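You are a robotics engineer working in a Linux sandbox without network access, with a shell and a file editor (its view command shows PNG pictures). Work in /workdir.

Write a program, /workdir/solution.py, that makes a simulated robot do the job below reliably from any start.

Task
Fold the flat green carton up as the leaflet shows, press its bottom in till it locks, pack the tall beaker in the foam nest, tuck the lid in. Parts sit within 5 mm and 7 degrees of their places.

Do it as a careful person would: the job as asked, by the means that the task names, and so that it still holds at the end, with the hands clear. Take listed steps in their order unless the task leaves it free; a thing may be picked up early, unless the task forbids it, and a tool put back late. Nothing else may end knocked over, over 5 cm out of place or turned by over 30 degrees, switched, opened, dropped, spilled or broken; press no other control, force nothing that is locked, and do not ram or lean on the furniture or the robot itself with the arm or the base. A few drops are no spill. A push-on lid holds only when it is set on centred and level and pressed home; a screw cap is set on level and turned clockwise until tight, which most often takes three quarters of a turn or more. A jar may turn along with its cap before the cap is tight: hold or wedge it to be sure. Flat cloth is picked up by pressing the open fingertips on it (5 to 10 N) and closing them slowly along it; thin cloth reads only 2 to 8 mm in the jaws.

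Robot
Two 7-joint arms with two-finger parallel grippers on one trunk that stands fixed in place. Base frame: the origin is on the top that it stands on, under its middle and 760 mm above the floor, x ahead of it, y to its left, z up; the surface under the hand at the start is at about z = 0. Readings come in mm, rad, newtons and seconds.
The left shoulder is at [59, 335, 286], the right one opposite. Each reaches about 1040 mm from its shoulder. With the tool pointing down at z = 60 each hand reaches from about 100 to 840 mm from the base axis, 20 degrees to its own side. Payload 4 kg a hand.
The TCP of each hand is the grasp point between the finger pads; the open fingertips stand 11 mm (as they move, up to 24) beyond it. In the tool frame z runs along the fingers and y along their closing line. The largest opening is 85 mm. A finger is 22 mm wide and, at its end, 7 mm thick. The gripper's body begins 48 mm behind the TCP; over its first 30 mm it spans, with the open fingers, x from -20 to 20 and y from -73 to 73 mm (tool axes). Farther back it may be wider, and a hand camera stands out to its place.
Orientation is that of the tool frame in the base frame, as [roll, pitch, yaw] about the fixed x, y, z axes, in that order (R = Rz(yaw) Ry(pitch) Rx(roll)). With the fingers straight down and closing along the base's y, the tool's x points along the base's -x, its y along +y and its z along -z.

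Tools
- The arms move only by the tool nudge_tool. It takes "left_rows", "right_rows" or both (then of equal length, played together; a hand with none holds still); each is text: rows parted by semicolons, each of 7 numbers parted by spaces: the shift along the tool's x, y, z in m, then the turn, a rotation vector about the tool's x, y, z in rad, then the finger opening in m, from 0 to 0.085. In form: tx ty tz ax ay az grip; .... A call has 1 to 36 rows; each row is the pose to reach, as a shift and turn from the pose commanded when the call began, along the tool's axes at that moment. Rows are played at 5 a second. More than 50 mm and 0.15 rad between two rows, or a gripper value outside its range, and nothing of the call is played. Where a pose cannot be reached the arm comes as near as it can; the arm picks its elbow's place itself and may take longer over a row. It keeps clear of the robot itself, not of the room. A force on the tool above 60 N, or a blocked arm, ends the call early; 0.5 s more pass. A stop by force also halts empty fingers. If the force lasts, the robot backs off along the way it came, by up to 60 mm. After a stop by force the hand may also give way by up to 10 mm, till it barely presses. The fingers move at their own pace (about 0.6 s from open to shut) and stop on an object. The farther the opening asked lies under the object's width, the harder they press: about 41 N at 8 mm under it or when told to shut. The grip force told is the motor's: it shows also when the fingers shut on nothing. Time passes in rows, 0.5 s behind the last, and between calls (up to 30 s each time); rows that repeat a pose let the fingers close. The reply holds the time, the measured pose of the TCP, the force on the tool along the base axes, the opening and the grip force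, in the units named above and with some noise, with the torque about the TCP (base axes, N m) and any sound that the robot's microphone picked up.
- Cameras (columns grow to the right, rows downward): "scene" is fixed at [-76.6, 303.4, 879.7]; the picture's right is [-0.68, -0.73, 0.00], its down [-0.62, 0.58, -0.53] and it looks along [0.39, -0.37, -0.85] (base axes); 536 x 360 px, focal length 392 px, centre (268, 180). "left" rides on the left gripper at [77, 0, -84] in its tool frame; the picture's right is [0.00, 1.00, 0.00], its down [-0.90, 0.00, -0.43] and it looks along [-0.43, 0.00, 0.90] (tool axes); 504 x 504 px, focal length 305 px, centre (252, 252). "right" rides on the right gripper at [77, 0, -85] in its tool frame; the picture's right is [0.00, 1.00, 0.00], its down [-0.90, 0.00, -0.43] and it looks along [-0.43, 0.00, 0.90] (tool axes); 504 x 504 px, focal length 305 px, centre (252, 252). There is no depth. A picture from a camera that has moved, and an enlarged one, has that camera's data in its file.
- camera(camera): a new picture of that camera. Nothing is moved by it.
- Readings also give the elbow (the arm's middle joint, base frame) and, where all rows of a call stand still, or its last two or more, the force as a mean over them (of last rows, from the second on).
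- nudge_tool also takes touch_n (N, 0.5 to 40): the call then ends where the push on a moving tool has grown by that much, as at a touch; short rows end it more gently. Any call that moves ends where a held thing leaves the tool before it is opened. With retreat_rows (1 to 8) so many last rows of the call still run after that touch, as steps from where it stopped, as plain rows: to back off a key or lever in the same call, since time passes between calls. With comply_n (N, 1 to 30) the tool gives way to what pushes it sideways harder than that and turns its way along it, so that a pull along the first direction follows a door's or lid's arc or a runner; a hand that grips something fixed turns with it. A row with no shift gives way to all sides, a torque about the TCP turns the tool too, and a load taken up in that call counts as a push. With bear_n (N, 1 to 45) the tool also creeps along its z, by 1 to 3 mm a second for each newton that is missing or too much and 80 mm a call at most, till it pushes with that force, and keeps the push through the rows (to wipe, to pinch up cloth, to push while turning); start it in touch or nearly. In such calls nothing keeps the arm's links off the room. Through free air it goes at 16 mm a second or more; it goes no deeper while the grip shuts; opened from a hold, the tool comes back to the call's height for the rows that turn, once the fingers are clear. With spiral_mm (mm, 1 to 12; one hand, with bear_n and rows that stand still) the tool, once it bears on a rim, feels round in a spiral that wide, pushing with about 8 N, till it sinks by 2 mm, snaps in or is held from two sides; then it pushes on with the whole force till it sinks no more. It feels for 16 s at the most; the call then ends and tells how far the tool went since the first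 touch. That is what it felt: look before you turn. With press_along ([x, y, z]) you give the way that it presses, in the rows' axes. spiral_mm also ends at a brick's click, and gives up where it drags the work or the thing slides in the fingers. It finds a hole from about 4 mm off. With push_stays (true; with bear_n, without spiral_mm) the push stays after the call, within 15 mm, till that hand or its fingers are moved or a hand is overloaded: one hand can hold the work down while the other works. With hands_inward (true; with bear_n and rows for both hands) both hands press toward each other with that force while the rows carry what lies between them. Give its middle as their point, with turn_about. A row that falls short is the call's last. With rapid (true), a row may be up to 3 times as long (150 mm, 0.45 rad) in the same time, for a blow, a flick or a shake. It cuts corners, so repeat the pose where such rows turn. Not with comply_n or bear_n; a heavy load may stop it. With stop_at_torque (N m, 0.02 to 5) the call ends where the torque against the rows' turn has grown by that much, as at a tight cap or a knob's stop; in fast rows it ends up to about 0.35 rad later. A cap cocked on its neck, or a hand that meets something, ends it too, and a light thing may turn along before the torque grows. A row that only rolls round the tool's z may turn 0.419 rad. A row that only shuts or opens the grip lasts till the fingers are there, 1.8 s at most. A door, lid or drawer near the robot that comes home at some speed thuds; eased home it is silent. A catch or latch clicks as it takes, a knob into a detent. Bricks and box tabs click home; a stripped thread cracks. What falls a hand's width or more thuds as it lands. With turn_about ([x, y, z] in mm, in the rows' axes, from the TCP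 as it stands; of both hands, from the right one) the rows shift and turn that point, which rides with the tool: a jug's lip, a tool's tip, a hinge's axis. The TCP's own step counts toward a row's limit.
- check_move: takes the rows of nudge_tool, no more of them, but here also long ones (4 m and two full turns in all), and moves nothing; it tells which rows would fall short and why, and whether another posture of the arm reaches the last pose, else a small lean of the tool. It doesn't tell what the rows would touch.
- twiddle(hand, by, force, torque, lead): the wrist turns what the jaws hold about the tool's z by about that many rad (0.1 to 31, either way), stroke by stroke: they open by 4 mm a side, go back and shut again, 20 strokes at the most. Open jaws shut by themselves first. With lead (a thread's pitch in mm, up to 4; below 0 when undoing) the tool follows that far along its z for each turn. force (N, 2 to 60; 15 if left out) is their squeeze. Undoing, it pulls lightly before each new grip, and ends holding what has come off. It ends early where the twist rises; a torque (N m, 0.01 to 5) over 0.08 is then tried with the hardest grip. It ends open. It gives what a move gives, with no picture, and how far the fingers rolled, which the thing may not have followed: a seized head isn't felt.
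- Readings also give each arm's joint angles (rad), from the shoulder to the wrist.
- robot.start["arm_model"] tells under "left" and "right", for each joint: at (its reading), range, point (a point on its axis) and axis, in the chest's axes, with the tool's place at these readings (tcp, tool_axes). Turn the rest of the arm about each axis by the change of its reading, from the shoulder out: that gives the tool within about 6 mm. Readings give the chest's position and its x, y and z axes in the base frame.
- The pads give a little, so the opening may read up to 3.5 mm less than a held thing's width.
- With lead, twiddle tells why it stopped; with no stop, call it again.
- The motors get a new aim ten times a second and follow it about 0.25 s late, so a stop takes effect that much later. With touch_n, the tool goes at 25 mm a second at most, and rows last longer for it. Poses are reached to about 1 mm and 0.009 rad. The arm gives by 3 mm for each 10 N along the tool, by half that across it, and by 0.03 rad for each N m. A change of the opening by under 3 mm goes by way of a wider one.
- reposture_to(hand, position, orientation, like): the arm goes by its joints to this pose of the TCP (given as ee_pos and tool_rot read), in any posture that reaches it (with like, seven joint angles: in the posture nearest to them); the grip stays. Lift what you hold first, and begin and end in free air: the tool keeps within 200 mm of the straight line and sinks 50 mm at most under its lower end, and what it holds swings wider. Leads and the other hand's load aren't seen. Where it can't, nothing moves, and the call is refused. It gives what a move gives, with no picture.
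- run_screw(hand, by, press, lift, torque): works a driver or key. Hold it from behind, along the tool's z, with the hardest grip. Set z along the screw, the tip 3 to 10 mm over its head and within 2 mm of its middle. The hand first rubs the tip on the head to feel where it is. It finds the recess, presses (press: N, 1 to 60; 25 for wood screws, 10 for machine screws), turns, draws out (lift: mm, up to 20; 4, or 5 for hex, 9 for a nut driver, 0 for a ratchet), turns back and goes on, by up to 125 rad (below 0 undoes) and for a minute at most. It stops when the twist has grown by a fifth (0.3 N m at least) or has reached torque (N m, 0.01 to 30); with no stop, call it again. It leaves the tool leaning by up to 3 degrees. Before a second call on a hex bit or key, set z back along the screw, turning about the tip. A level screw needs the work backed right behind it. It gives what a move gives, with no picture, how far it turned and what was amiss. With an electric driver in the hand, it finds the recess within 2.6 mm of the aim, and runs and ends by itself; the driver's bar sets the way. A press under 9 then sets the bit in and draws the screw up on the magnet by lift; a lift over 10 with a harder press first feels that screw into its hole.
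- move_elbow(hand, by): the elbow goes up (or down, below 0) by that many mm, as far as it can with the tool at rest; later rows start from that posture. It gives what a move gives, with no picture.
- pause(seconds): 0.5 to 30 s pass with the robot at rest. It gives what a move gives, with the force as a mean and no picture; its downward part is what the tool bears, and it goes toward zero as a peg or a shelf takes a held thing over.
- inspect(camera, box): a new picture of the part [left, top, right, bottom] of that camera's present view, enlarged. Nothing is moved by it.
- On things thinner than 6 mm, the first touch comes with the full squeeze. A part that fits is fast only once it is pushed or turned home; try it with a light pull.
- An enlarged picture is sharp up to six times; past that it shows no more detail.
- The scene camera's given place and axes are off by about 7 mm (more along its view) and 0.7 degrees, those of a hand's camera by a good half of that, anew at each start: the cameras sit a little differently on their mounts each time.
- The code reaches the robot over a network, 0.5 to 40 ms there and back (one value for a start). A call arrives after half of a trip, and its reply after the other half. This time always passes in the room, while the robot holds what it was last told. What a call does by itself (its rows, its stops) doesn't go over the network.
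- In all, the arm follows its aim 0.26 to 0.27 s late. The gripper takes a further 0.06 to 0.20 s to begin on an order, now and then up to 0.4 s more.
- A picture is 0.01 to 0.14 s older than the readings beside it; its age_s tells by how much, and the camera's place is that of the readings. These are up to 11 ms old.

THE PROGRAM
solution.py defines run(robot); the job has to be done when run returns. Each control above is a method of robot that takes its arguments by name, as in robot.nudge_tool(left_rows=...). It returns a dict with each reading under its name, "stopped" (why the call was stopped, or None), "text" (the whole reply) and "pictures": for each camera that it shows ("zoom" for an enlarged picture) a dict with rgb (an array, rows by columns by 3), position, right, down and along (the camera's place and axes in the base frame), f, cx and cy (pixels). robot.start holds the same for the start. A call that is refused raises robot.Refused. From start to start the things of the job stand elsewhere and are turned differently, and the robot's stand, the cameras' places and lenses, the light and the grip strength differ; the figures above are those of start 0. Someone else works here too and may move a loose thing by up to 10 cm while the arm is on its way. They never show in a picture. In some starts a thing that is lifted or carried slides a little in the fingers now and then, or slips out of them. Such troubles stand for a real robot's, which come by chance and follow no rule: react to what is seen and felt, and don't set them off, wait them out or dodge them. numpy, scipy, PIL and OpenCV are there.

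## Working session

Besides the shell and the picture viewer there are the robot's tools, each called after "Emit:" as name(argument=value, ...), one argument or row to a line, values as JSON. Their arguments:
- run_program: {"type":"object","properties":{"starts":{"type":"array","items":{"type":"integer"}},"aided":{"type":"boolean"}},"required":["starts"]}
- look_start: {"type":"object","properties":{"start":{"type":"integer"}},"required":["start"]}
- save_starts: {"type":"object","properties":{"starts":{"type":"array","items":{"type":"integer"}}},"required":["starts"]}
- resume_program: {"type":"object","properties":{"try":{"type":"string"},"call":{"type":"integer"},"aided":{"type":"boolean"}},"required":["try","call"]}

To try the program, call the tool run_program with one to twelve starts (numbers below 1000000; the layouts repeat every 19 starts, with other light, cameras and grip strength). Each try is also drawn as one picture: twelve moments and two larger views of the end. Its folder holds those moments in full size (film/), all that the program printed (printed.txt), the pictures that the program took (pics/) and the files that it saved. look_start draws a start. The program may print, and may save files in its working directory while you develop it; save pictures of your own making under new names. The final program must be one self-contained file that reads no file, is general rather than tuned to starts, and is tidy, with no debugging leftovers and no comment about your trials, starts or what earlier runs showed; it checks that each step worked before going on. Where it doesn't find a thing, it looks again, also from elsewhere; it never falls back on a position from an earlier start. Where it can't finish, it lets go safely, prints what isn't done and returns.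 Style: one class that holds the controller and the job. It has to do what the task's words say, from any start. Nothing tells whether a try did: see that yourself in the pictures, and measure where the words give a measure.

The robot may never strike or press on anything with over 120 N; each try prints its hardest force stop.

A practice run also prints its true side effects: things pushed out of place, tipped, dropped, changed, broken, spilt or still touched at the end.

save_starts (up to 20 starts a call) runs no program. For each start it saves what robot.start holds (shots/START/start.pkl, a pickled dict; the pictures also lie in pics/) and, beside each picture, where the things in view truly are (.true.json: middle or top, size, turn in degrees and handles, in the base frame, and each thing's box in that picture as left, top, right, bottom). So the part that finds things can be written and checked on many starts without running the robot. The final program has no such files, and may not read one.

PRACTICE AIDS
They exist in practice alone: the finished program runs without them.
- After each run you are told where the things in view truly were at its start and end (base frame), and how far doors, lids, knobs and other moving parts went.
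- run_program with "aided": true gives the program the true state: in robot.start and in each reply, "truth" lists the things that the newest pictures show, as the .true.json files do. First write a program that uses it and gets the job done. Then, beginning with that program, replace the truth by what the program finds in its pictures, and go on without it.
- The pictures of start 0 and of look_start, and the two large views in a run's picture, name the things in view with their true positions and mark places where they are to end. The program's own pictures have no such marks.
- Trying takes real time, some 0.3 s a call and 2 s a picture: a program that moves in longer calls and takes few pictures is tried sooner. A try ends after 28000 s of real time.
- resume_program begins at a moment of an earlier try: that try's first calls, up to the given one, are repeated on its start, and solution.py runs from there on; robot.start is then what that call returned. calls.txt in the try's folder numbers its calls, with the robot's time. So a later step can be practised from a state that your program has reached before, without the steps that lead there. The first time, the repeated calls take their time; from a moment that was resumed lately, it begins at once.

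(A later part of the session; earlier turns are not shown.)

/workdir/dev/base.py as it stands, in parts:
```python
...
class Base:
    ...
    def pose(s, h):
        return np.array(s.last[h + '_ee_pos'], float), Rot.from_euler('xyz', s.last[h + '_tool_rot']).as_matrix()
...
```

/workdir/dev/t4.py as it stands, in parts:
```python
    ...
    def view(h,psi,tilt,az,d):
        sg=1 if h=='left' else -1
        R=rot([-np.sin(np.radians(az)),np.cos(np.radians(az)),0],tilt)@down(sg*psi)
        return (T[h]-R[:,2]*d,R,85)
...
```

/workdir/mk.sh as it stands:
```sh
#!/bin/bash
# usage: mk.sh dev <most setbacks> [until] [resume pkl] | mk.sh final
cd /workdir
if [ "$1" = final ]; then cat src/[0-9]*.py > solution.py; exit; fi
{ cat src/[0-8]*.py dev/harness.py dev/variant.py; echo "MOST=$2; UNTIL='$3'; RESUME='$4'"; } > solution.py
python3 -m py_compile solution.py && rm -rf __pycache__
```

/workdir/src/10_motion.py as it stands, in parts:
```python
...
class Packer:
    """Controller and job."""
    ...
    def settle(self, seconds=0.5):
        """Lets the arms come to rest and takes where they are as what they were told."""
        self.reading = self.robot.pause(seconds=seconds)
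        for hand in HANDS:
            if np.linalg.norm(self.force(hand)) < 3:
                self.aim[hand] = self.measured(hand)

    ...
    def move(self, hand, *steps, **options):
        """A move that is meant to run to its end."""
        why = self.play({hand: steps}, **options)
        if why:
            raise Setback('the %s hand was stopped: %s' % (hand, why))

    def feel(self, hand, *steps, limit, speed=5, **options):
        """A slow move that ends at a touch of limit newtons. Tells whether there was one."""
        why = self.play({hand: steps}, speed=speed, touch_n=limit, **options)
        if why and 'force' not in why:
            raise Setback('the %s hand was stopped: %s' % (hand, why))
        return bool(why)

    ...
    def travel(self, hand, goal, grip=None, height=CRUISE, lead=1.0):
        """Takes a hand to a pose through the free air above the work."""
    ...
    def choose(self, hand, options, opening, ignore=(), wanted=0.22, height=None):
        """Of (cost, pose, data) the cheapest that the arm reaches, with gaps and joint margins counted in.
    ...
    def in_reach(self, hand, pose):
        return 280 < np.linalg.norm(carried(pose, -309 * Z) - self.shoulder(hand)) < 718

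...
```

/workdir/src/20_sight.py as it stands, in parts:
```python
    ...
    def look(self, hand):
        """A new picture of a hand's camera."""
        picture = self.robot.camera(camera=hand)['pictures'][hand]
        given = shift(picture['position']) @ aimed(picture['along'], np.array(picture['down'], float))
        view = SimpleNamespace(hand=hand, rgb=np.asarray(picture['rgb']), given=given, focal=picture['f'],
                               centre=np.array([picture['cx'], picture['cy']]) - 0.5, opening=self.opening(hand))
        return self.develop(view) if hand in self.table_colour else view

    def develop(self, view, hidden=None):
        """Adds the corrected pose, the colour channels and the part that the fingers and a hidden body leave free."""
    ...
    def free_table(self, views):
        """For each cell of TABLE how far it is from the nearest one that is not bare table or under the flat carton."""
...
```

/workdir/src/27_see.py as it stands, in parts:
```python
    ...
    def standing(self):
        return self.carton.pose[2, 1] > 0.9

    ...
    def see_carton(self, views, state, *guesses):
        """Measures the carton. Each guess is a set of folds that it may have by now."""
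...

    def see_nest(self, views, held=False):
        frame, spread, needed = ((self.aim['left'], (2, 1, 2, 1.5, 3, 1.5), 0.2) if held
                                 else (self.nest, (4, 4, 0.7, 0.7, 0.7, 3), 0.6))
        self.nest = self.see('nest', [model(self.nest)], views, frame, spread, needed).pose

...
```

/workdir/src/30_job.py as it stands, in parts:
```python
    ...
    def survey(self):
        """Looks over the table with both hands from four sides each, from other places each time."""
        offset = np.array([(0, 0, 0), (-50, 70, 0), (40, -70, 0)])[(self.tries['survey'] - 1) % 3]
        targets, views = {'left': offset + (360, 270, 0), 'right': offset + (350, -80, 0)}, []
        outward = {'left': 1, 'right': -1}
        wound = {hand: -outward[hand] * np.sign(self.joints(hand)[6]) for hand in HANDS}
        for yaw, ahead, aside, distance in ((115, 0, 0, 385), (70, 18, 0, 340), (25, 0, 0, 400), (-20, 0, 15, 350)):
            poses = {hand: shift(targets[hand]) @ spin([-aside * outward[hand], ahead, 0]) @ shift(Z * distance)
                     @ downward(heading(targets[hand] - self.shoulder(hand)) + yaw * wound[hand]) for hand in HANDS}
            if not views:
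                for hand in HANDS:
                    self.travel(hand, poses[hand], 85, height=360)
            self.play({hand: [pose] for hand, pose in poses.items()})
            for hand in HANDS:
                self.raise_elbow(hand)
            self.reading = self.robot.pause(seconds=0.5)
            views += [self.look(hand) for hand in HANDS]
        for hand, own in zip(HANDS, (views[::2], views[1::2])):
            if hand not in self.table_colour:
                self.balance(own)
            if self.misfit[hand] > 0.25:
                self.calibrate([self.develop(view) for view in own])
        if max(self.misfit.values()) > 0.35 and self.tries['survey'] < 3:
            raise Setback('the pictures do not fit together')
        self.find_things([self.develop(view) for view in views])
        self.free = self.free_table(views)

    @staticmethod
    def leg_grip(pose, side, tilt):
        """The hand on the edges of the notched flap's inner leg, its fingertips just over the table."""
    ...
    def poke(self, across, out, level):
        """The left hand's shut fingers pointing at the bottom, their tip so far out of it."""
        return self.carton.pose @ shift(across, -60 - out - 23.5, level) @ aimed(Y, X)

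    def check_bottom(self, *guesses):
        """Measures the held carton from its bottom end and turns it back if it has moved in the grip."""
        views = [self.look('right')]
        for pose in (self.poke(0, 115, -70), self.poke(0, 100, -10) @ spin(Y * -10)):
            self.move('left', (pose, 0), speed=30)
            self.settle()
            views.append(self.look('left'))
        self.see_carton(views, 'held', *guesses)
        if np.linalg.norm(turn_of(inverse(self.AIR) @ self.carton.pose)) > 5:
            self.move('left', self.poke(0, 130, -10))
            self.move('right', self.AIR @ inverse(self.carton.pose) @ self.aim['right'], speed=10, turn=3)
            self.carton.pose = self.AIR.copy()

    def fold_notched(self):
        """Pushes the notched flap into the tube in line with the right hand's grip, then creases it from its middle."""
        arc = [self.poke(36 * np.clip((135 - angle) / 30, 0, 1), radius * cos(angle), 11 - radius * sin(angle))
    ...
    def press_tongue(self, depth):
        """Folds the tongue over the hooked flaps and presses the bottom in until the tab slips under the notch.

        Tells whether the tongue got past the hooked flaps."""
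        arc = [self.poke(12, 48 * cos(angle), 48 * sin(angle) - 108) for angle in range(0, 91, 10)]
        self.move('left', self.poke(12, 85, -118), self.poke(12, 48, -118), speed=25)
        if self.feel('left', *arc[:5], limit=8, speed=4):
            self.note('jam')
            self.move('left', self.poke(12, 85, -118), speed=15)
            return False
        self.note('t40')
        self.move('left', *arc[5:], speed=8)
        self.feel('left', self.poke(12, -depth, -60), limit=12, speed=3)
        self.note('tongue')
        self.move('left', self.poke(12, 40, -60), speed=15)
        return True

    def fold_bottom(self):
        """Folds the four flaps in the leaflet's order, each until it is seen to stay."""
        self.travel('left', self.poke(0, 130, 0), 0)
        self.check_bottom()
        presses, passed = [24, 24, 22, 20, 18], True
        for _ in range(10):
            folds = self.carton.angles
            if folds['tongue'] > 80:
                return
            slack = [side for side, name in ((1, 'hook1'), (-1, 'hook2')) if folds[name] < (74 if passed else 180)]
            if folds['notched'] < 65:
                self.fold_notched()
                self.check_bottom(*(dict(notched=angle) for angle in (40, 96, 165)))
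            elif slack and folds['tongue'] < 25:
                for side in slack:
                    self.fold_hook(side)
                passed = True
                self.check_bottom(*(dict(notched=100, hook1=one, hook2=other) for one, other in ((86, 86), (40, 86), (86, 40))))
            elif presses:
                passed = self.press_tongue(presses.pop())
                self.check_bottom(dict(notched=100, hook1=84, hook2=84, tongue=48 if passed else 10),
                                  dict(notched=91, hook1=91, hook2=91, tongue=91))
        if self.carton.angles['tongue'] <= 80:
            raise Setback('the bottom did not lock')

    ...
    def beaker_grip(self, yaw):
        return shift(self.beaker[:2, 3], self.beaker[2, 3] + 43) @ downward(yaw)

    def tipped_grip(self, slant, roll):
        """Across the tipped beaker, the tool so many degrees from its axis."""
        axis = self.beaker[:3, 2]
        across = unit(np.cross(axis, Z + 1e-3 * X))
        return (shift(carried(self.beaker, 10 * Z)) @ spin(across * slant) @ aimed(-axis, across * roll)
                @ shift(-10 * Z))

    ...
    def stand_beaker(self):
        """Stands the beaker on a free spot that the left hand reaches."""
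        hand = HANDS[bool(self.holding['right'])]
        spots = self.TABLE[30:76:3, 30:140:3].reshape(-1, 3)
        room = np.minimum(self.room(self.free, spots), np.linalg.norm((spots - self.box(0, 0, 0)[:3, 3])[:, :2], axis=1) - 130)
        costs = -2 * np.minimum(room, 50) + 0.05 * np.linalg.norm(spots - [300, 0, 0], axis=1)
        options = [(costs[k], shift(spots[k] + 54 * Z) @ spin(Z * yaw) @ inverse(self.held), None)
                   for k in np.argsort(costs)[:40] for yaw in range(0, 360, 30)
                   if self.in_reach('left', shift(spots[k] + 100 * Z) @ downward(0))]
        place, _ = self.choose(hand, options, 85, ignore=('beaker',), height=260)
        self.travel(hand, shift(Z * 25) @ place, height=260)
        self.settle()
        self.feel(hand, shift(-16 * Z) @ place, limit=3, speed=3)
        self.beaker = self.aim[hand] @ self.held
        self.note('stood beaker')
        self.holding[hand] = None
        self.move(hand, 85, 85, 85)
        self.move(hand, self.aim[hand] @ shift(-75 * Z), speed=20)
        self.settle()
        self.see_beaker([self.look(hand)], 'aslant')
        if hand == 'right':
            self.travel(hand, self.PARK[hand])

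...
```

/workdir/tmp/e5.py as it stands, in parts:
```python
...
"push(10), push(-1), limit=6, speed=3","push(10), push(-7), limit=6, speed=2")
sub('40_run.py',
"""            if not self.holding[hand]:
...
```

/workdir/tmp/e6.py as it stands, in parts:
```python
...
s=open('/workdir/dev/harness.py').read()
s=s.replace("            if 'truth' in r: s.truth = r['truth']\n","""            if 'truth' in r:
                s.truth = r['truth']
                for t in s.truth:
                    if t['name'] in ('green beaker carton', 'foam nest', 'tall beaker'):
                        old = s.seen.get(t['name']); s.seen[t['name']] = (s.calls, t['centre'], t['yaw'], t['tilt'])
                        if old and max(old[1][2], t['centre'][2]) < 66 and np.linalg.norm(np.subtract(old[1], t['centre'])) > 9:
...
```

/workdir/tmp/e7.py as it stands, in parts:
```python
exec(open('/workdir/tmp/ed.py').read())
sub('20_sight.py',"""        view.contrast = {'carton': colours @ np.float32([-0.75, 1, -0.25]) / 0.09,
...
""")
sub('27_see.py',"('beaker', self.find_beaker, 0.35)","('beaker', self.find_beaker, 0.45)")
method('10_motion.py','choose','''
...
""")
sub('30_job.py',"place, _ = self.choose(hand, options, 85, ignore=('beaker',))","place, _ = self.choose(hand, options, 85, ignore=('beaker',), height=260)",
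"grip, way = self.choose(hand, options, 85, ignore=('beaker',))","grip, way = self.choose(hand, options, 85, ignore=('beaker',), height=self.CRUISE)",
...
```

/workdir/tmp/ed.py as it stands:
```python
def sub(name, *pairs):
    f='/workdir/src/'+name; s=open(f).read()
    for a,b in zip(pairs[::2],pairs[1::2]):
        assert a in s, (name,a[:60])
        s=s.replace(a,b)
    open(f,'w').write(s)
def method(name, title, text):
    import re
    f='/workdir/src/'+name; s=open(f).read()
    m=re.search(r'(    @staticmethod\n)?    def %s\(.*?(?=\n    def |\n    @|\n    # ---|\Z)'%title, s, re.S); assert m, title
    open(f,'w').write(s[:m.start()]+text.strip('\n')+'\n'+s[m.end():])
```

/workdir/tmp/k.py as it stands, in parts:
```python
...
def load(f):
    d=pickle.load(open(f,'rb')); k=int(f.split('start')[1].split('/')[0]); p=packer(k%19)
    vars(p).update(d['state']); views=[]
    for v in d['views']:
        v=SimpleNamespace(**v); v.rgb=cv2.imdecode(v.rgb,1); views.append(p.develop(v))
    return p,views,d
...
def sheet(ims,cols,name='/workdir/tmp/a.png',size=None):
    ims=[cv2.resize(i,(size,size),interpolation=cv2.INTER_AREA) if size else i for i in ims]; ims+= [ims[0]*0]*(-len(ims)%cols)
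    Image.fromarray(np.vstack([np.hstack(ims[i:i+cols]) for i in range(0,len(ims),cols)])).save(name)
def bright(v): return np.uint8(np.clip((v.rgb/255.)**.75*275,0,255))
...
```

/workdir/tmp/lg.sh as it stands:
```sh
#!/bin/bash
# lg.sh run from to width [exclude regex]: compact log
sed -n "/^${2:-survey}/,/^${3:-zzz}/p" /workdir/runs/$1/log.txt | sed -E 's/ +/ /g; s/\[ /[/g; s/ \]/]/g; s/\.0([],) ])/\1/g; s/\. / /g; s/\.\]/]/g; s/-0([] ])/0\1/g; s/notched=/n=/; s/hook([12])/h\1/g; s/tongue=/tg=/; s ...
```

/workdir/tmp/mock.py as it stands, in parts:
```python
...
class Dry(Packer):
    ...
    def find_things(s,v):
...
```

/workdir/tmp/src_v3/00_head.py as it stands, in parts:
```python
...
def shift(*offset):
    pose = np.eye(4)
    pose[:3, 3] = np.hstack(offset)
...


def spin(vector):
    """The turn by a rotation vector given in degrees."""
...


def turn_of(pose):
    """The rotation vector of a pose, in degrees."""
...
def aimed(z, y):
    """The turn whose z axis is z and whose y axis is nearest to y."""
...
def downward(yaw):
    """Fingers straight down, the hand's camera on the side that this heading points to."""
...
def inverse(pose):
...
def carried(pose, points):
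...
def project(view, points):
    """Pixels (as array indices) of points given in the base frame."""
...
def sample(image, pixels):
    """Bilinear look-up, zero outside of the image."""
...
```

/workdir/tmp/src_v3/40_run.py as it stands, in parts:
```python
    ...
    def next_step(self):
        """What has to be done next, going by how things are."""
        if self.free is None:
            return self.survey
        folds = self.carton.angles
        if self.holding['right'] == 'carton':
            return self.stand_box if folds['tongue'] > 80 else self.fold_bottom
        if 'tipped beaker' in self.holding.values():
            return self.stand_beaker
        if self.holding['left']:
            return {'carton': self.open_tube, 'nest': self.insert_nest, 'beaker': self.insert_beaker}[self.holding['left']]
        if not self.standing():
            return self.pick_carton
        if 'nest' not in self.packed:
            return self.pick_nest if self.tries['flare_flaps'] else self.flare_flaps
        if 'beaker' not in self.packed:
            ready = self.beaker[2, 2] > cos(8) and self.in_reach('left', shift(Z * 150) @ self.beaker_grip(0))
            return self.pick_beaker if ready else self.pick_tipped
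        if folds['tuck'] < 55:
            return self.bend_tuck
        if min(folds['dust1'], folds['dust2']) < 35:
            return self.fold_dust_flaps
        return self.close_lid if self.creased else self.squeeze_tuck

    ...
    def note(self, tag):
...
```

```bash
cd /workdir; for d in runs/04[12]_start*; do echo -n "${d:5} "; grep -E "^    (notched|hook|t40|tongue|jam) " $d/log.txt | sed -E 's/^ +([a-z0-9]+) .*notched=([0-9]+).* tube=([0-9]+).*/\1:\2,\3/' | cut -c1-20 | tr '\n' ' '; grep -E "see.*held.*notched=" $d/log.txt | head -1 | sed -E 's/.*(notched=[0-9()]+).*/\1/'; done; for d in runs/043*; do grep -E "see.*held.*notched=" $d/log.txt | sed -E 's/.*notched=([0-9()]+).*/\1/' | tr '\n' ' '; echo; done
```

```text
041_start0 notched:169,91 hook:120,91 hook:120,89 t40:120,89 tongue:111,89 notched=90
041_start1 notched:169,91 hook:120,91 hook:120,89 t40:120,89 tongue:110,90 notched=88
041_start10 notched:169,91 hook:120,91 hook:120,89 t40:92,89 tongue:120,89 notched=88
041_start11 notched:169,91 hook:120,91 hook:120,89 t40:120,89 tongue:120,89 notched=88
041_start12 notched:169,91 hook:120,91 hook:120,89 t40:91,89 tongue:120,89 notched=89
041_start13 notched:169,91 hook:120,91 hook:120,89 t40:91,90 tongue:112,90 notched=89
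041_start14 notched:168,92 hook:120,91 hook:120,89 t40:120,89 tongue:109,90 notched=116
041_start15 notched:168,91 hook:120,91 hook:120,89 t40:91,90 tongue:110,90 notched=87
041_start16 notched:169,91 hook:120,91 hook:120,89 t40:120,89 tongue:111,89 notched=107
041_start17 notched:169,90 hook:120,91 hook:120,89 t40:120,89 tongue:112,89 notched=87
041_start5 notched:169,90 hook:120,91 hook:115,89 t40:90,91 tongue:120,89 notched=88
041_start9 notched:168,92 hook:120,91 hook:120,89 t40:92,91 tongue:109,90 notched=120
042_start1002 notched:169,89 hook:120,91 hook:120,89 t40:93,89 tongue:112,90 notched=88
042_start1004 notched:169,91 hook:120,91 hook:120,89 t40:91,89 tongue:110,89 notched=89
042_start1007 notched:170,89 hook:120,91 hook:116,89 t40:90,90 tongue:105,89 notched=131
042_start1011 notched:168,91 hook:120,91 hook:120,89 t40:92,91 tongue:110,91 notched=89
042_start21 notched:169,92 hook:120,91 hook:120,89 t40:120,89 tongue:110,89 notched=88
042_start25 notched:169,88 hook:120,91 hook:118,89 t40:90,90 tongue:120,89 notched=136
042_start27 notched:169,92 hook:120,91 hook:120,89 t40:120,89 tongue:109,90 notched=117
042_start37 notched:169,91 hook:120,91 hook:120,89 t40:120,89 tongue:110,89 notched=101
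042_start50013 notched:170,90 hook:120,91 hook:120,89 t40:91,89 tongue:110,89 notched=88
042_start50016 notched:169,91 hook:120,91 hook:120,89 t40:90,91 tongue:109,91 notched=94
155 117 88 
89 117 88 
158 108 90 
93 87 86 
170 126 114 127 112 113 124 113 133 119 90 
88 117 90 

89 120 91 
```

```bash
cd /workdir && export OMP_NUM_THREADS=1 OPENBLAS_NUM_THREADS=1; cat > tmp/s.py <<'E'
exec(open('/workdir/tmp/k.py').read())
ims=[]
for r,n in ((2017,78),(2017,201),(2013,None),(2015,None)):
    f=f'runs/043_start{r}/see_{n:03d}_carton.pkl' if n else [f for f in sorted(glob.glob(f'runs/043_start{r}/see_*_carton.pkl')) if len(pickle.load(open(f,'rb'))['args'])==4][0]
    p,vs,d=load(f); ims.append(cv2.resize(bright(vs[1])[90:210,150:350],None,fx=3,fy=3,interpolation=cv2.INTER_CUBIC))
sheet(ims,2)
for r in sorted(glob.glob('runs/043*')):
    out=[]
    for f in sorted(glob.glob(r+'/see_*_carton.pkl')):
        d=pickle.load(open(f,'rb')); s=d['state']
        if d['step']=='fold_bottom': out.append('%.1f/%.1f/%.1f'%(s['carton'].angles['tube'],carried(inverse(s['carton'].pose),s['aim']['right'][:3,3])[0],turn_of(inverse(s['carton'].pose)@s['aim']['right']@inverse(aimed(-Y,Z)))[2]))
    print(r[-4:],*out[1:6])
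E
python3 tmp/s.py
```

```text
2013 92.0/42.0/1.3 88.4/39.8/2.1 88.9/37.4/3.9
2014 90.5/41.4/1.5 89.7/40.1/1.5 89.0/40.1/2.2
2015 86.1/40.4/1.4 86.9/39.5/1.4 88.5/39.0/2.0
2016 91.6/42.3/1.3 91.5/41.0/2.0 90.0/40.5/2.6
2017 90.3/41.7/1.1 89.8/40.9/1.0 88.3/41.0/2.3 89.0/40.7/2.6 88.9/40.1/3.1
2018 91.3/41.4/1.7 88.9/39.2/3.0 89.0/39.9/5.3
2019
2020 91.1/41.5/1.3 90.1/39.5/1.2 89.5/41.2/1.7
```

View /workdir/tmp/a.png

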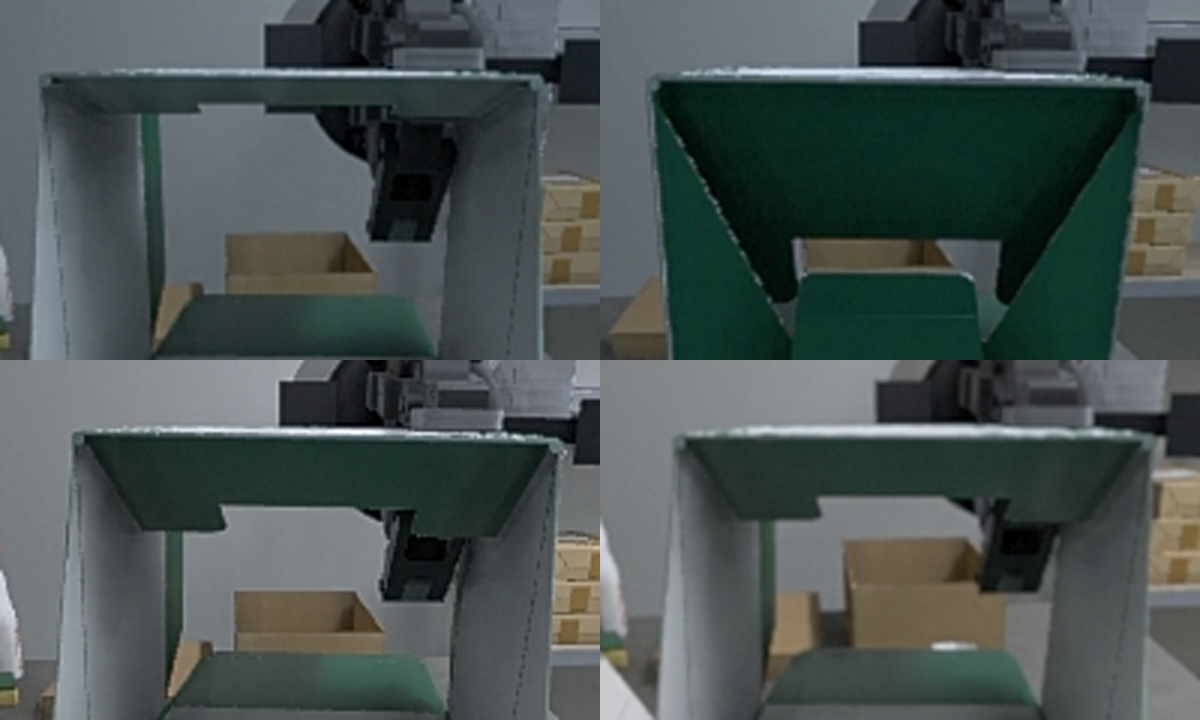

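```bash
cd /workdir && python3 - <<'E'
exec(open('/workdir/tmp/ed.py').read())
sub('30_job.py',"""        self.note('tongue')
        self.move('left', self.poke(12, 40, -60), speed=15)
""","""        self.note('tongue')
        self.move('left', *(shift(self.carton.pose[:3, 0] * aside) @ self.aim['left'] for aside in (4, 0)), speed=0.8)
        self.note('rubbed')
        self.move('left', self.poke(12, 40, -60), speed=15)
""","""        Tells whether the tongue got past the hooked flaps.""","""        A rub to the side squares the tube, whose walls may pinch the notched flap.
        Tells whether the tongue got past the hooked flaps.""",
"""        self.find_things([self.develop(view) for view in views])
        self.free = self.free_table(views)
""","""        self.find_things([self.develop(view) for view in views])
        self.free = self.free_table(views)
        if self.standing():
            self.travel('right', self.PARK['right'])
""","""        self.move(hand, self.aim[hand] @ shift(-75 * Z), speed=20)
""","""        self.move(hand, self.aim[hand] @ shift(-75 * Z), speed=20)
""","""        options = [(costs[k], shift(spots[k] + 54 * Z) @ spin(Z * yaw) @ inverse(self.held), None)
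                   for k in np.argsort(costs)[:40] for yaw in range(0, 360, 30)
                   if self.in_reach('left', shift(spots[k] + 100 * Z) @ downward(0))]
        place, _ = self.choose(hand, options, 85, ignore=('beaker',), height=260)
""","""        places = [(costs[k], shift(spots[k] + 54 * Z) @ spin(Z * yaw) @ inverse(self.held), None)
                  for k in np.argsort(costs)[:40] for yaw in range(0, 360, 30) if self.takes_upright(spots[k])]
        options = [option for option in places if self.in_reach(hand, shift(Z * 30) @ option[1] @ shift(-80 * Z))]
        place, _ = self.choose(hand, options, 85, ignore=('beaker',), height=260)
""","""    def tipped_grip(self, slant, roll):""","""    def takes_upright(self, spot):
        \"\"\"Whether the left hand can take a beaker that stands on this spot from above.\"\"\"
        return self.in_reach('left', shift(spot[:2], 270) @ downward(0))

    def tipped_grip(self, slant, roll):""")
sub('40_run.py',"self.in_reach('left', shift(Z * 150) @ self.beaker_grip(0))","self.takes_upright(self.beaker[:3, 3])")
E
grep -n "in_reach" src/*.py | head; ./mk.sh dev 3 stand_box 043_start2017/ckpt_156_fold_bottom.pkl; sed -n 153,158p runs/043_start2017/calls.txt
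```

```text
src/10_motion.py:265:                        for cost, pose, data in options if self.in_reach(hand, pose)), key=lambda option: option[0])
src/10_motion.py:279:    def in_reach(self, hand, pose):
src/30_job.py:61:            if self.in_reach('left', shift(way) @ tool):
src/30_job.py:354:        return self.in_reach('left', shift(spot[:2], 270) @ downward(0))
src/30_job.py:390:        options = [option for option in places if self.in_reach(hand, shift(Z * 30) @ option[1] @ shift(-80 * Z))]
153 228.7 s camera
154 230.8 s pause
155 233.1 s nudge_tool
156 233.1 s camera
157 234.6 s nudge_tool
158 235.8 s move_elbow
```

Emit:
resume_program(
  try="043_start2017",
  call=156,
  aided=true,
)

```text
start 2017: the program ran to its end; ended at 280 s after 35 calls; force stops 0; side effects: beaker carton front is still touched; picture: runs/044_start2017/film.png
truly, at the start (base frame, mm): foam nest middle [241.0, -90.0, 32.0], turned -18.0 degrees; tall beaker middle [478.0, -95.0, 50.0], turned 85.0 degrees; tuck flap middle [607.0, 213.0, 235.0], turned to 63.0 degrees (shut 90.0, open 0.0); front wall middle [611.0, 213.0, 178.0], turned to 89.9 degrees (shut 0.0, open 90.0); lid middle [660.0, 213.0, 242.0], turned to 87.2 degrees (shut 90.0, open -15.0); tuck flap middle [620.0, 96.0, 267.0], turned to 87.0 degrees (shut 90.0, open 0.0); second dust flap middle [663.0, 131.0, 242.0], turned to 80.0 degrees (shut 90.0, open 0.0); other side wall middle [662.0, 267.0, 180.0], turned to 89.9 degrees (shut 0.0, open 90.0); front wall middle [616.0, 96.0, 178.0], turned to 89.9 degrees (shut 0.0, open 90.0); side wall middle [660.0, 158.0, 179.0], turned to 89.9 degrees (shut 0.0, open 90.0); tuck flap middle [613.0, 217.0, 111.0], turned to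 58.0 degrees (shut 90.0, open 0.0); other side wall middle [666.0, 151.0, 179.0], turned to 89.9 degrees (shut 0.0, open 90.0); notched bottom flap middle [641.0, 213.0, 122.0], turned to 89.9 degrees (shut 90.0, open 0.0); tuck flap middle [622.0, -21.0, 270.0], turned to 78.0 degrees (shut 90.0, open 0.0); lid middle [669.0, 96.0, 258.0], turned to 68.5 degrees (shut 90.0, open -15.0); tuck flap middle [620.0, 335.0, 133.0], turned to 86.0 degrees (shut 90.0, open 0.0)
truly, at the end (base frame, mm): green beaker carton middle [420.0, -46.0, 316.0], turned 174.0 degrees; foam nest middle [241.0, -90.0, 32.0], turned -18.0 degrees; tall beaker middle [478.0, -95.0, 50.0], turned 85.0 degrees; green beaker carton front wall middle [418.0, -45.0, 415.0], turned to 88.9 degrees (shut 90.0, open 4.0); green beaker carton side wall middle [365.0, -40.0, 366.0], turned to 88.9 degrees (shut 90.0, open 4.0); green beaker carton first dust flap middle [351.0, -118.0, 368.0], turned to -12.8 degrees (shut 90.0, open 0.0); green beaker carton notched bottom flap middle [423.0, 0.0, 388.0], turned to 110.7 degrees (shut 90.0, open 0.0); green beaker carton first hooked bottom flap middle [389.0, 10.0, 351.0], turned to 108.2 degrees (shut 90.0, open 0.0); green beaker carton other side wall middle [473.0, -52.0, 366.0], turned to 88.9 degrees (shut 90.0, open 4.0); green beaker carton bottom tongue flap middle [425.0, 5.0, 342.0], turned to 105.0 degrees (shut 90.0, open 0.0); green beaker carton second dust flap middle [464.0, -131.0, 368.0], turned to 0.0 degrees (shut 90.0, open 0.0); green beaker carton second hooked bottom flap middle [460.0, 2.0, 350.0], turned to 108.6 degrees (shut 90.0, open 0.0); green beaker carton lid middle [408.0, -154.0, 314.0], turned to -1.8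 degrees (shut 90.0, open 0.0); green beaker carton tuck flap middle [401.0, -213.0, 312.0], turned to -0.0 degrees (shut 90.0, open 0.0); tuck flap middle [620.0, 96.0, 267.0], turned to 87.0 degrees (shut 90.0, open 0.0); tuck flap middle [607.0, 213.0, 235.0], turned to 63.0 degrees (shut 90.0, open 0.0)
truly, parts that move: tuck flap turns from 90 (shut) to 0 (open) degrees: 63 at the start, 63 to 63 on the way, 63 at the end; front wall turns from 0 (shut) to 90 (open) degrees: 89.9 at the start, 89.9 to 89.9 on the way, 89.9 at the end; lid turns from 90 (shut) to -15 (open) degrees: 87.2 at the start, 87.2 to 87.2 on the way, 87.2 at the end; tuck flap turns from 90 (shut) to 0 (open) degrees: 87 at the start, 87 to 87 on the way, 87 at the end; second dust flap turns from 90 (shut) to 0 (open) degrees: 80 at the start, 80 to 80 on the way, 80 at the end; other side wall turns from 0 (shut) to 90 (open) degrees: 89.9 at the start, 89.9 to 89.9 on the way, 89.9 at the end; front wall turns from 0 (shut) to 90 (open) degrees: 89.9 at the start, 89.9 to 89.9 on the way, 89.9 at the end; side wall turns from 0 (shut) to 90 (open) degrees: 89.9 at the start, 89.9 to 90 on the way, 90 at the end
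```

```bash
cd /workdir && tmp/lg.sh 044_start2017 fold_bottom zzz 220; for d in runs/04[12]_start{0,1,14,1007,25}; do [ -d $d ] && grep -E "^    tongue " $d/log.txt | sed -E 's/ +/ /g' | cut -c1-200; done
```

```text
fold_bottom 156
 see c165 held 0.67/192 err 0 0 tg=48(69)
 c167 t246 d1=-13 h1=92 n=171 tg=69 tube=88 ([421,-46,316],174,0) 
 tongue c169 d1=-13 h1=126 h2=126 n=171 tg=119 tube=88 ([421,-47,316],174,0) F 0 [0.5 -0.4 -1.4] 
 rubbed c170 d1=-13 h1=128 h2=128 n=171 tg=121 tube=88 ([421,-47,316],174,0) F [-0.3 1.6 -0.1] [-1 -0.8 -0.8] 
 see c178 held 0.68/121 0.83/112 err [0.2 -1 0.1] 0 n=113(148) h1=84(92) h2=87 tg=48(69)
 c180 t267 d1=-13 h1=92 n=148 tg=69 tube=88 ([421,-46,316],174,0) 
 tongue c182 d1=-13 h1=130 h2=131 n=143 tg=123 tube=88 ([420,-47,316],174,0) 
 rubbed c183 d1=-13 h1=129 h2=129 n=111 tg=122 ([420,-47,316],174,0) F [-0.7 1.6 0.5] [1.3 -0.4 -1] 
 see c191 held 0.63/84 0.78/99 err [-0.3 -1.4 0.6] 0 n=87(111) h1=91(108) h2=91(109) tg=91(105)
stand_box 191
 end nest beaker c191 d1=-13 h1=108 h2=109 n=111 tg=105 ([420,-46,316],174,0) ('nest',[241,-90,32],0) ('beaker',[478,-95,50],41)
UNFINISHED 280.4
 tongue c97 t157 dust1=-18 hook1=129 hook2=129 lid=-2 notched=111 tongue=122 tube=89 ([419.0, -46.0, 316.0], 174.0, 0) F [0.2 1.8 0.3] [-0.1 -0.9 -0.9] op 0.0 0.9
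 tongue c105 t174 dust1=-12 hook1=128 hook2=128 lid=-2 notched=110 tongue=121 tube=90 ([418.0, -46.0, 315.0], 174.0, 0) F [-0.7 0.9 0.5] [-0.5 -1.8 -0.1] op 0.1 1.0
 tongue c96 t159 dust1=-18 hook1=127 hook2=127 lid=-3 notched=109 tongue=120 tube=90 ([420.0, -47.0, 316.0], 175.0, 0) F [-0.2 0.9 0.2] [-0.6 -1. 0.9] op 0.0 1.2
 tongue c97 t155 dust1=-5 hook1=120 hook2=120 lid=-3 notched=105 tongue=114 tube=89 ([420.0, -48.0, 315.0], 175.0, 1) F [ 0.5 1.7 -0.1] [-0.5 -2.1 -0.7] op 0.1 0.8
 tongue c95 t158 hook1=124 hook2=124 lid=-2 notched=120 tongue=118 tube=89 ([420.0, -49.0, 317.0], 171.0, 0) F [0.7 1. 0.8] [ 0.9 -0.5 -0.3] op 0.0 0.5
```

```bash
cd /workdir && python3 - <<'E'
exec(open('/workdir/tmp/ed.py').read())
sub('30_job.py',"""    def fold_bottom(self):
""","""    def square_tube(self):
        \"\"\"Turns the carton back in the right hand's grip, so that the finger inside holds the tube square again.\"\"\"
        turned = turn_of(inverse(self.carton.pose) @ self.aim['right'] @ inverse(aimed(-Y, Z)))[2]
        self.move('left', self.poke(-76, 70, -20), self.poke(-76, -12, -20), speed=20)
        self.feel('left', self.poke(np.clip(turned, 1, 5) - 60, -12, -20), limit=7, speed=2)
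        self.note('squared %.1f' % turned)
        self.move('left', self.poke(-76, -12, -20), self.poke(-76, 70, -20), speed=20)

    def fold_bottom(self):
""","""            elif presses:
                passed""","""            elif presses:
                if passed and folds['tongue'] > 25:
                    self.square_tube()
                    self.check_bottom()
                passed""")
E
./mk.sh dev 3 stand_box 043_start2017/ckpt_156_fold_bottom.pkl
```

```text
(no output)
```

Emit:
resume_program(
  try="043_start2017",
  call=156,
  aided=true,
)

```text
start 2017: the program ran to its end; ended at 303 s after 56 calls; force stops 0; side effects: beaker carton front is still touched; beaker carton side r is still touched; beaker carton dust r is still touched; picture: runs/045_start2017/film.png
truly, at the start (base frame, mm): foam nest middle [241.0, -90.0, 32.0], turned -18.0 degrees; tall beaker middle [478.0, -95.0, 50.0], turned 85.0 degrees; tuck flap middle [607.0, 213.0, 235.0], turned to 63.0 degrees (shut 90.0, open 0.0); front wall middle [611.0, 213.0, 178.0], turned to 89.9 degrees (shut 0.0, open 90.0); lid middle [660.0, 213.0, 242.0], turned to 87.2 degrees (shut 90.0, open -15.0); tuck flap middle [620.0, 96.0, 267.0], turned to 87.0 degrees (shut 90.0, open 0.0); second dust flap middle [663.0, 131.0, 242.0], turned to 80.0 degrees (shut 90.0, open 0.0); other side wall middle [662.0, 267.0, 180.0], turned to 89.9 degrees (shut 0.0, open 90.0); front wall middle [616.0, 96.0, 178.0], turned to 89.9 degrees (shut 0.0, open 90.0); side wall middle [660.0, 158.0, 179.0], turned to 89.9 degrees (shut 0.0, open 90.0); tuck flap middle [613.0, 217.0, 111.0], turned to 58.0 degrees (shut 90.0, open 0.0); other side wall middle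 [666.0, 151.0, 179.0], turned to 89.9 degrees (shut 0.0, open 90.0); notched bottom flap middle [641.0, 213.0, 122.0], turned to 89.9 degrees (shut 90.0, open 0.0); tuck flap middle [622.0, -21.0, 270.0], turned to 78.0 degrees (shut 90.0, open 0.0); lid middle [669.0, 96.0, 258.0], turned to 68.5 degrees (shut 90.0, open -15.0); tuck flap middle [620.0, 335.0, 133.0], turned to 86.0 degrees (shut 90.0, open 0.0)
truly, at the end (base frame, mm): green beaker carton middle [414.0, -44.0, 316.0], turned 176.0 degrees; foam nest middle [241.0, -90.0, 32.0], turned -18.0 degrees; tall beaker middle [478.0, -95.0, 50.0], turned 85.0 degrees; green beaker carton front wall middle [414.0, -43.0, 415.0], turned to 89.7 degrees (shut 90.0, open 4.0); green beaker carton side wall middle [360.0, -40.0, 366.0], turned to 89.7 degrees (shut 90.0, open 4.0); green beaker carton first dust flap middle [348.0, -118.0, 369.0], turned to -14.8 degrees (shut 90.0, open 0.0); green beaker carton notched bottom flap middle [418.0, 13.0, 386.0], turned to 90.0 degrees (shut 90.0, open 0.0); green beaker carton first hooked bottom flap middle [384.0, 16.0, 350.0], turned to 90.3 degrees (shut 90.0, open 0.0); green beaker carton other side wall middle [469.0, -48.0, 365.0], turned to 89.7 degrees (shut 90.0, open 4.0); green beaker carton second dust flap middle [462.0, -128.0, 368.0], turned to 0.0 degrees (shut 90.0, open 0.0); green beaker carton bottom tongue flap middle [419.0, 14.0, 343.0], turned to 89.9 degrees (shut 90.0, open 0.0); green beaker carton second hooked bottom flap middle [453.0, 11.0, 350.0], turned to 90.2 degrees (shut 90.0, open 0.0); green beaker carton lid middle [406.0, -153.0, 314.0], turned to -1.8 degrees (shut 90.0, open 0.0); green beaker carton tuck flap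 middle [401.0, -211.0, 312.0], turned to -0.0 degrees (shut 90.0, open 0.0); tuck flap middle [620.0, 96.0, 267.0], turned to 87.0 degrees (shut 90.0, open 0.0); tuck flap middle [607.0, 213.0, 235.0], turned to 63.0 degrees (shut 90.0, open 0.0)
truly, parts that move: tuck flap turns from 90 (shut) to 0 (open) degrees: 63 at the start, 63 to 63 on the way, 63 at the end; front wall turns from 0 (shut) to 90 (open) degrees: 89.9 at the start, 89.9 to 89.9 on the way, 89.9 at the end; lid turns from 90 (shut) to -15 (open) degrees: 87.2 at the start, 87.2 to 87.2 on the way, 87.2 at the end; tuck flap turns from 90 (shut) to 0 (open) degrees: 87 at the start, 87 to 87 on the way, 87 at the end; second dust flap turns from 90 (shut) to 0 (open) degrees: 80 at the start, 80 to 80 on the way, 80 at the end; other side wall turns from 0 (shut) to 90 (open) degrees: 89.9 at the start, 89.9 to 89.9 on the way, 89.9 at the end; front wall turns from 0 (shut) to 90 (open) degrees: 89.9 at the start, 89.9 to 89.9 on the way, 89.9 at the end; side wall turns from 0 (shut) to 90 (open) degrees: 89.9 at the start, 89.9 to 89.9 on the way, 89.9 at the end
```

```bash
cd /workdir && tmp/lg.sh 045_start2017 fold_bottom zzz 220
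```

```text
fold_bottom 156
 see c165 held 0.72/223 moved [0 1 0] err 0 0 tg=48(69)
 squared 2.3 c168 d1=-13 h1=92 n=102 tg=69 tube=91 ([412,-44,316],175,0) 
 see c176 held 0.48/85 moved [3 -1 0] err 0 [0 0 1] n=143(101) h1=97(92) tg=48(69)
 c178 t259 d1=-14 h1=92 n=101 tg=69 ([415,-44,316],175,0) 
 tongue c180 d1=-14 h1=128 h2=128 n=110 tg=121 ([415,-46,316],175,0) F [0.9 1.1 -0.1] [-0.2 -1.5 -0.6] 
 rubbed c181 d1=-14 h1=128 h2=128 n=110 tg=120 ([415,-45,316],175,0) F [0.2 1.1 0.2] 0 
 see c189 held 0.72/113 0.81/107 err 0 [0 0 -1] n=91 h1=84(90) h2=85(90) tg=48(90)
 squared 2.3 c191 d1=-14 tube=91 ([408,-43,316],177,1) F [5.7 1.9 -0.5] [-6.4 -1.9 0.3] 
 see c199 held 0.67/95 moved [1 0 0] err 0 [0 0 -1] h1=83(90) tg=48(90)
 c201 t290 d1=-14 tube=91 ([413,-44,316],176,0) 
 tongue c203 d1=-14 h1=129 h2=129 n=111 tg=121 ([413,-45,316],176,0) 
 rubbed c204 d1=-15 h1=128 h2=128 n=110 tg=121 ([414,-45,316],176,0) 
 see c212 held 0.71/103 0.85/119 moved [0 -1 0] err [0.7 -1.3 0.1] [0 0 -1] h1=91 h2=91 tg=91
stand_box 212
 end nest beaker c212 d1=-15 ([414,-44,316],176,0) ('nest',[241,-90,32],0) ('beaker',[478,-95,50],41)
UNFINISHED 302.8
```

```bash
cd /workdir; python3 - <<'E'
exec(open('/workdir/tmp/ed.py').read())
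method('30_job.py','check_bottom','''
    def check_bottom(self, *guesses):
        """Measures the held carton from its bottom end and turns it back if it has moved in the grip."""
        views = [self.look('right')]
        for pose in (self.poke(0, 115, -70), self.poke(0, 85, 35) @ spin(Y * -38)):
            self.move('left', (pose, 0), speed=30)
            self.settle()
            views.append(self.look('left'))
        self.see_carton(views, 'held', *guesses)
        self.see_lock(views[-1])
        self.move('left', self.poke(0, 115, 10), speed=30)
        if np.linalg.norm(turn_of(inverse(self.AIR) @ self.carton.pose)) > 5:
            self.move('right', self.AIR @ inverse(self.carton.pose) @ self.aim['right'], speed=10, turn=3)
            self.carton.pose = self.AIR.copy()
''')
sub('27_see.py',"""    def see_nest(self""",'''    def see_lock(self, view):
        """Seen from steeply above, a tongue that has not slipped under the notched flap leaves a gap at the notch."""
        strip = [[(across, -59, level) for across in range(-18, 19)] for level in range(-66, -36)]
        gap = np.median(sample(view.green, project(view, carried(self.carton.pose, strip))), 1).min()
        self.note('gap %.2f' % gap)
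        if self.carton.angles['tongue'] > 25:
            self.carton.angles['tongue'] = 91 if gap > 0.25 else 60

    def see_nest(self''')
sub('30_job.py',"tongue=48 if passed else 10","tongue=60 if passed else 10")
E
cat > dev/variant.py <<'E'
def variant(p):
    depths = [-4, 6]
    def press(depth):
        return Packer.press_tongue(p, depths.pop(0) if depths else depth)
    p.press_tongue = press
E
./mk.sh dev 3 stand_box
```

```text
(no output)
```

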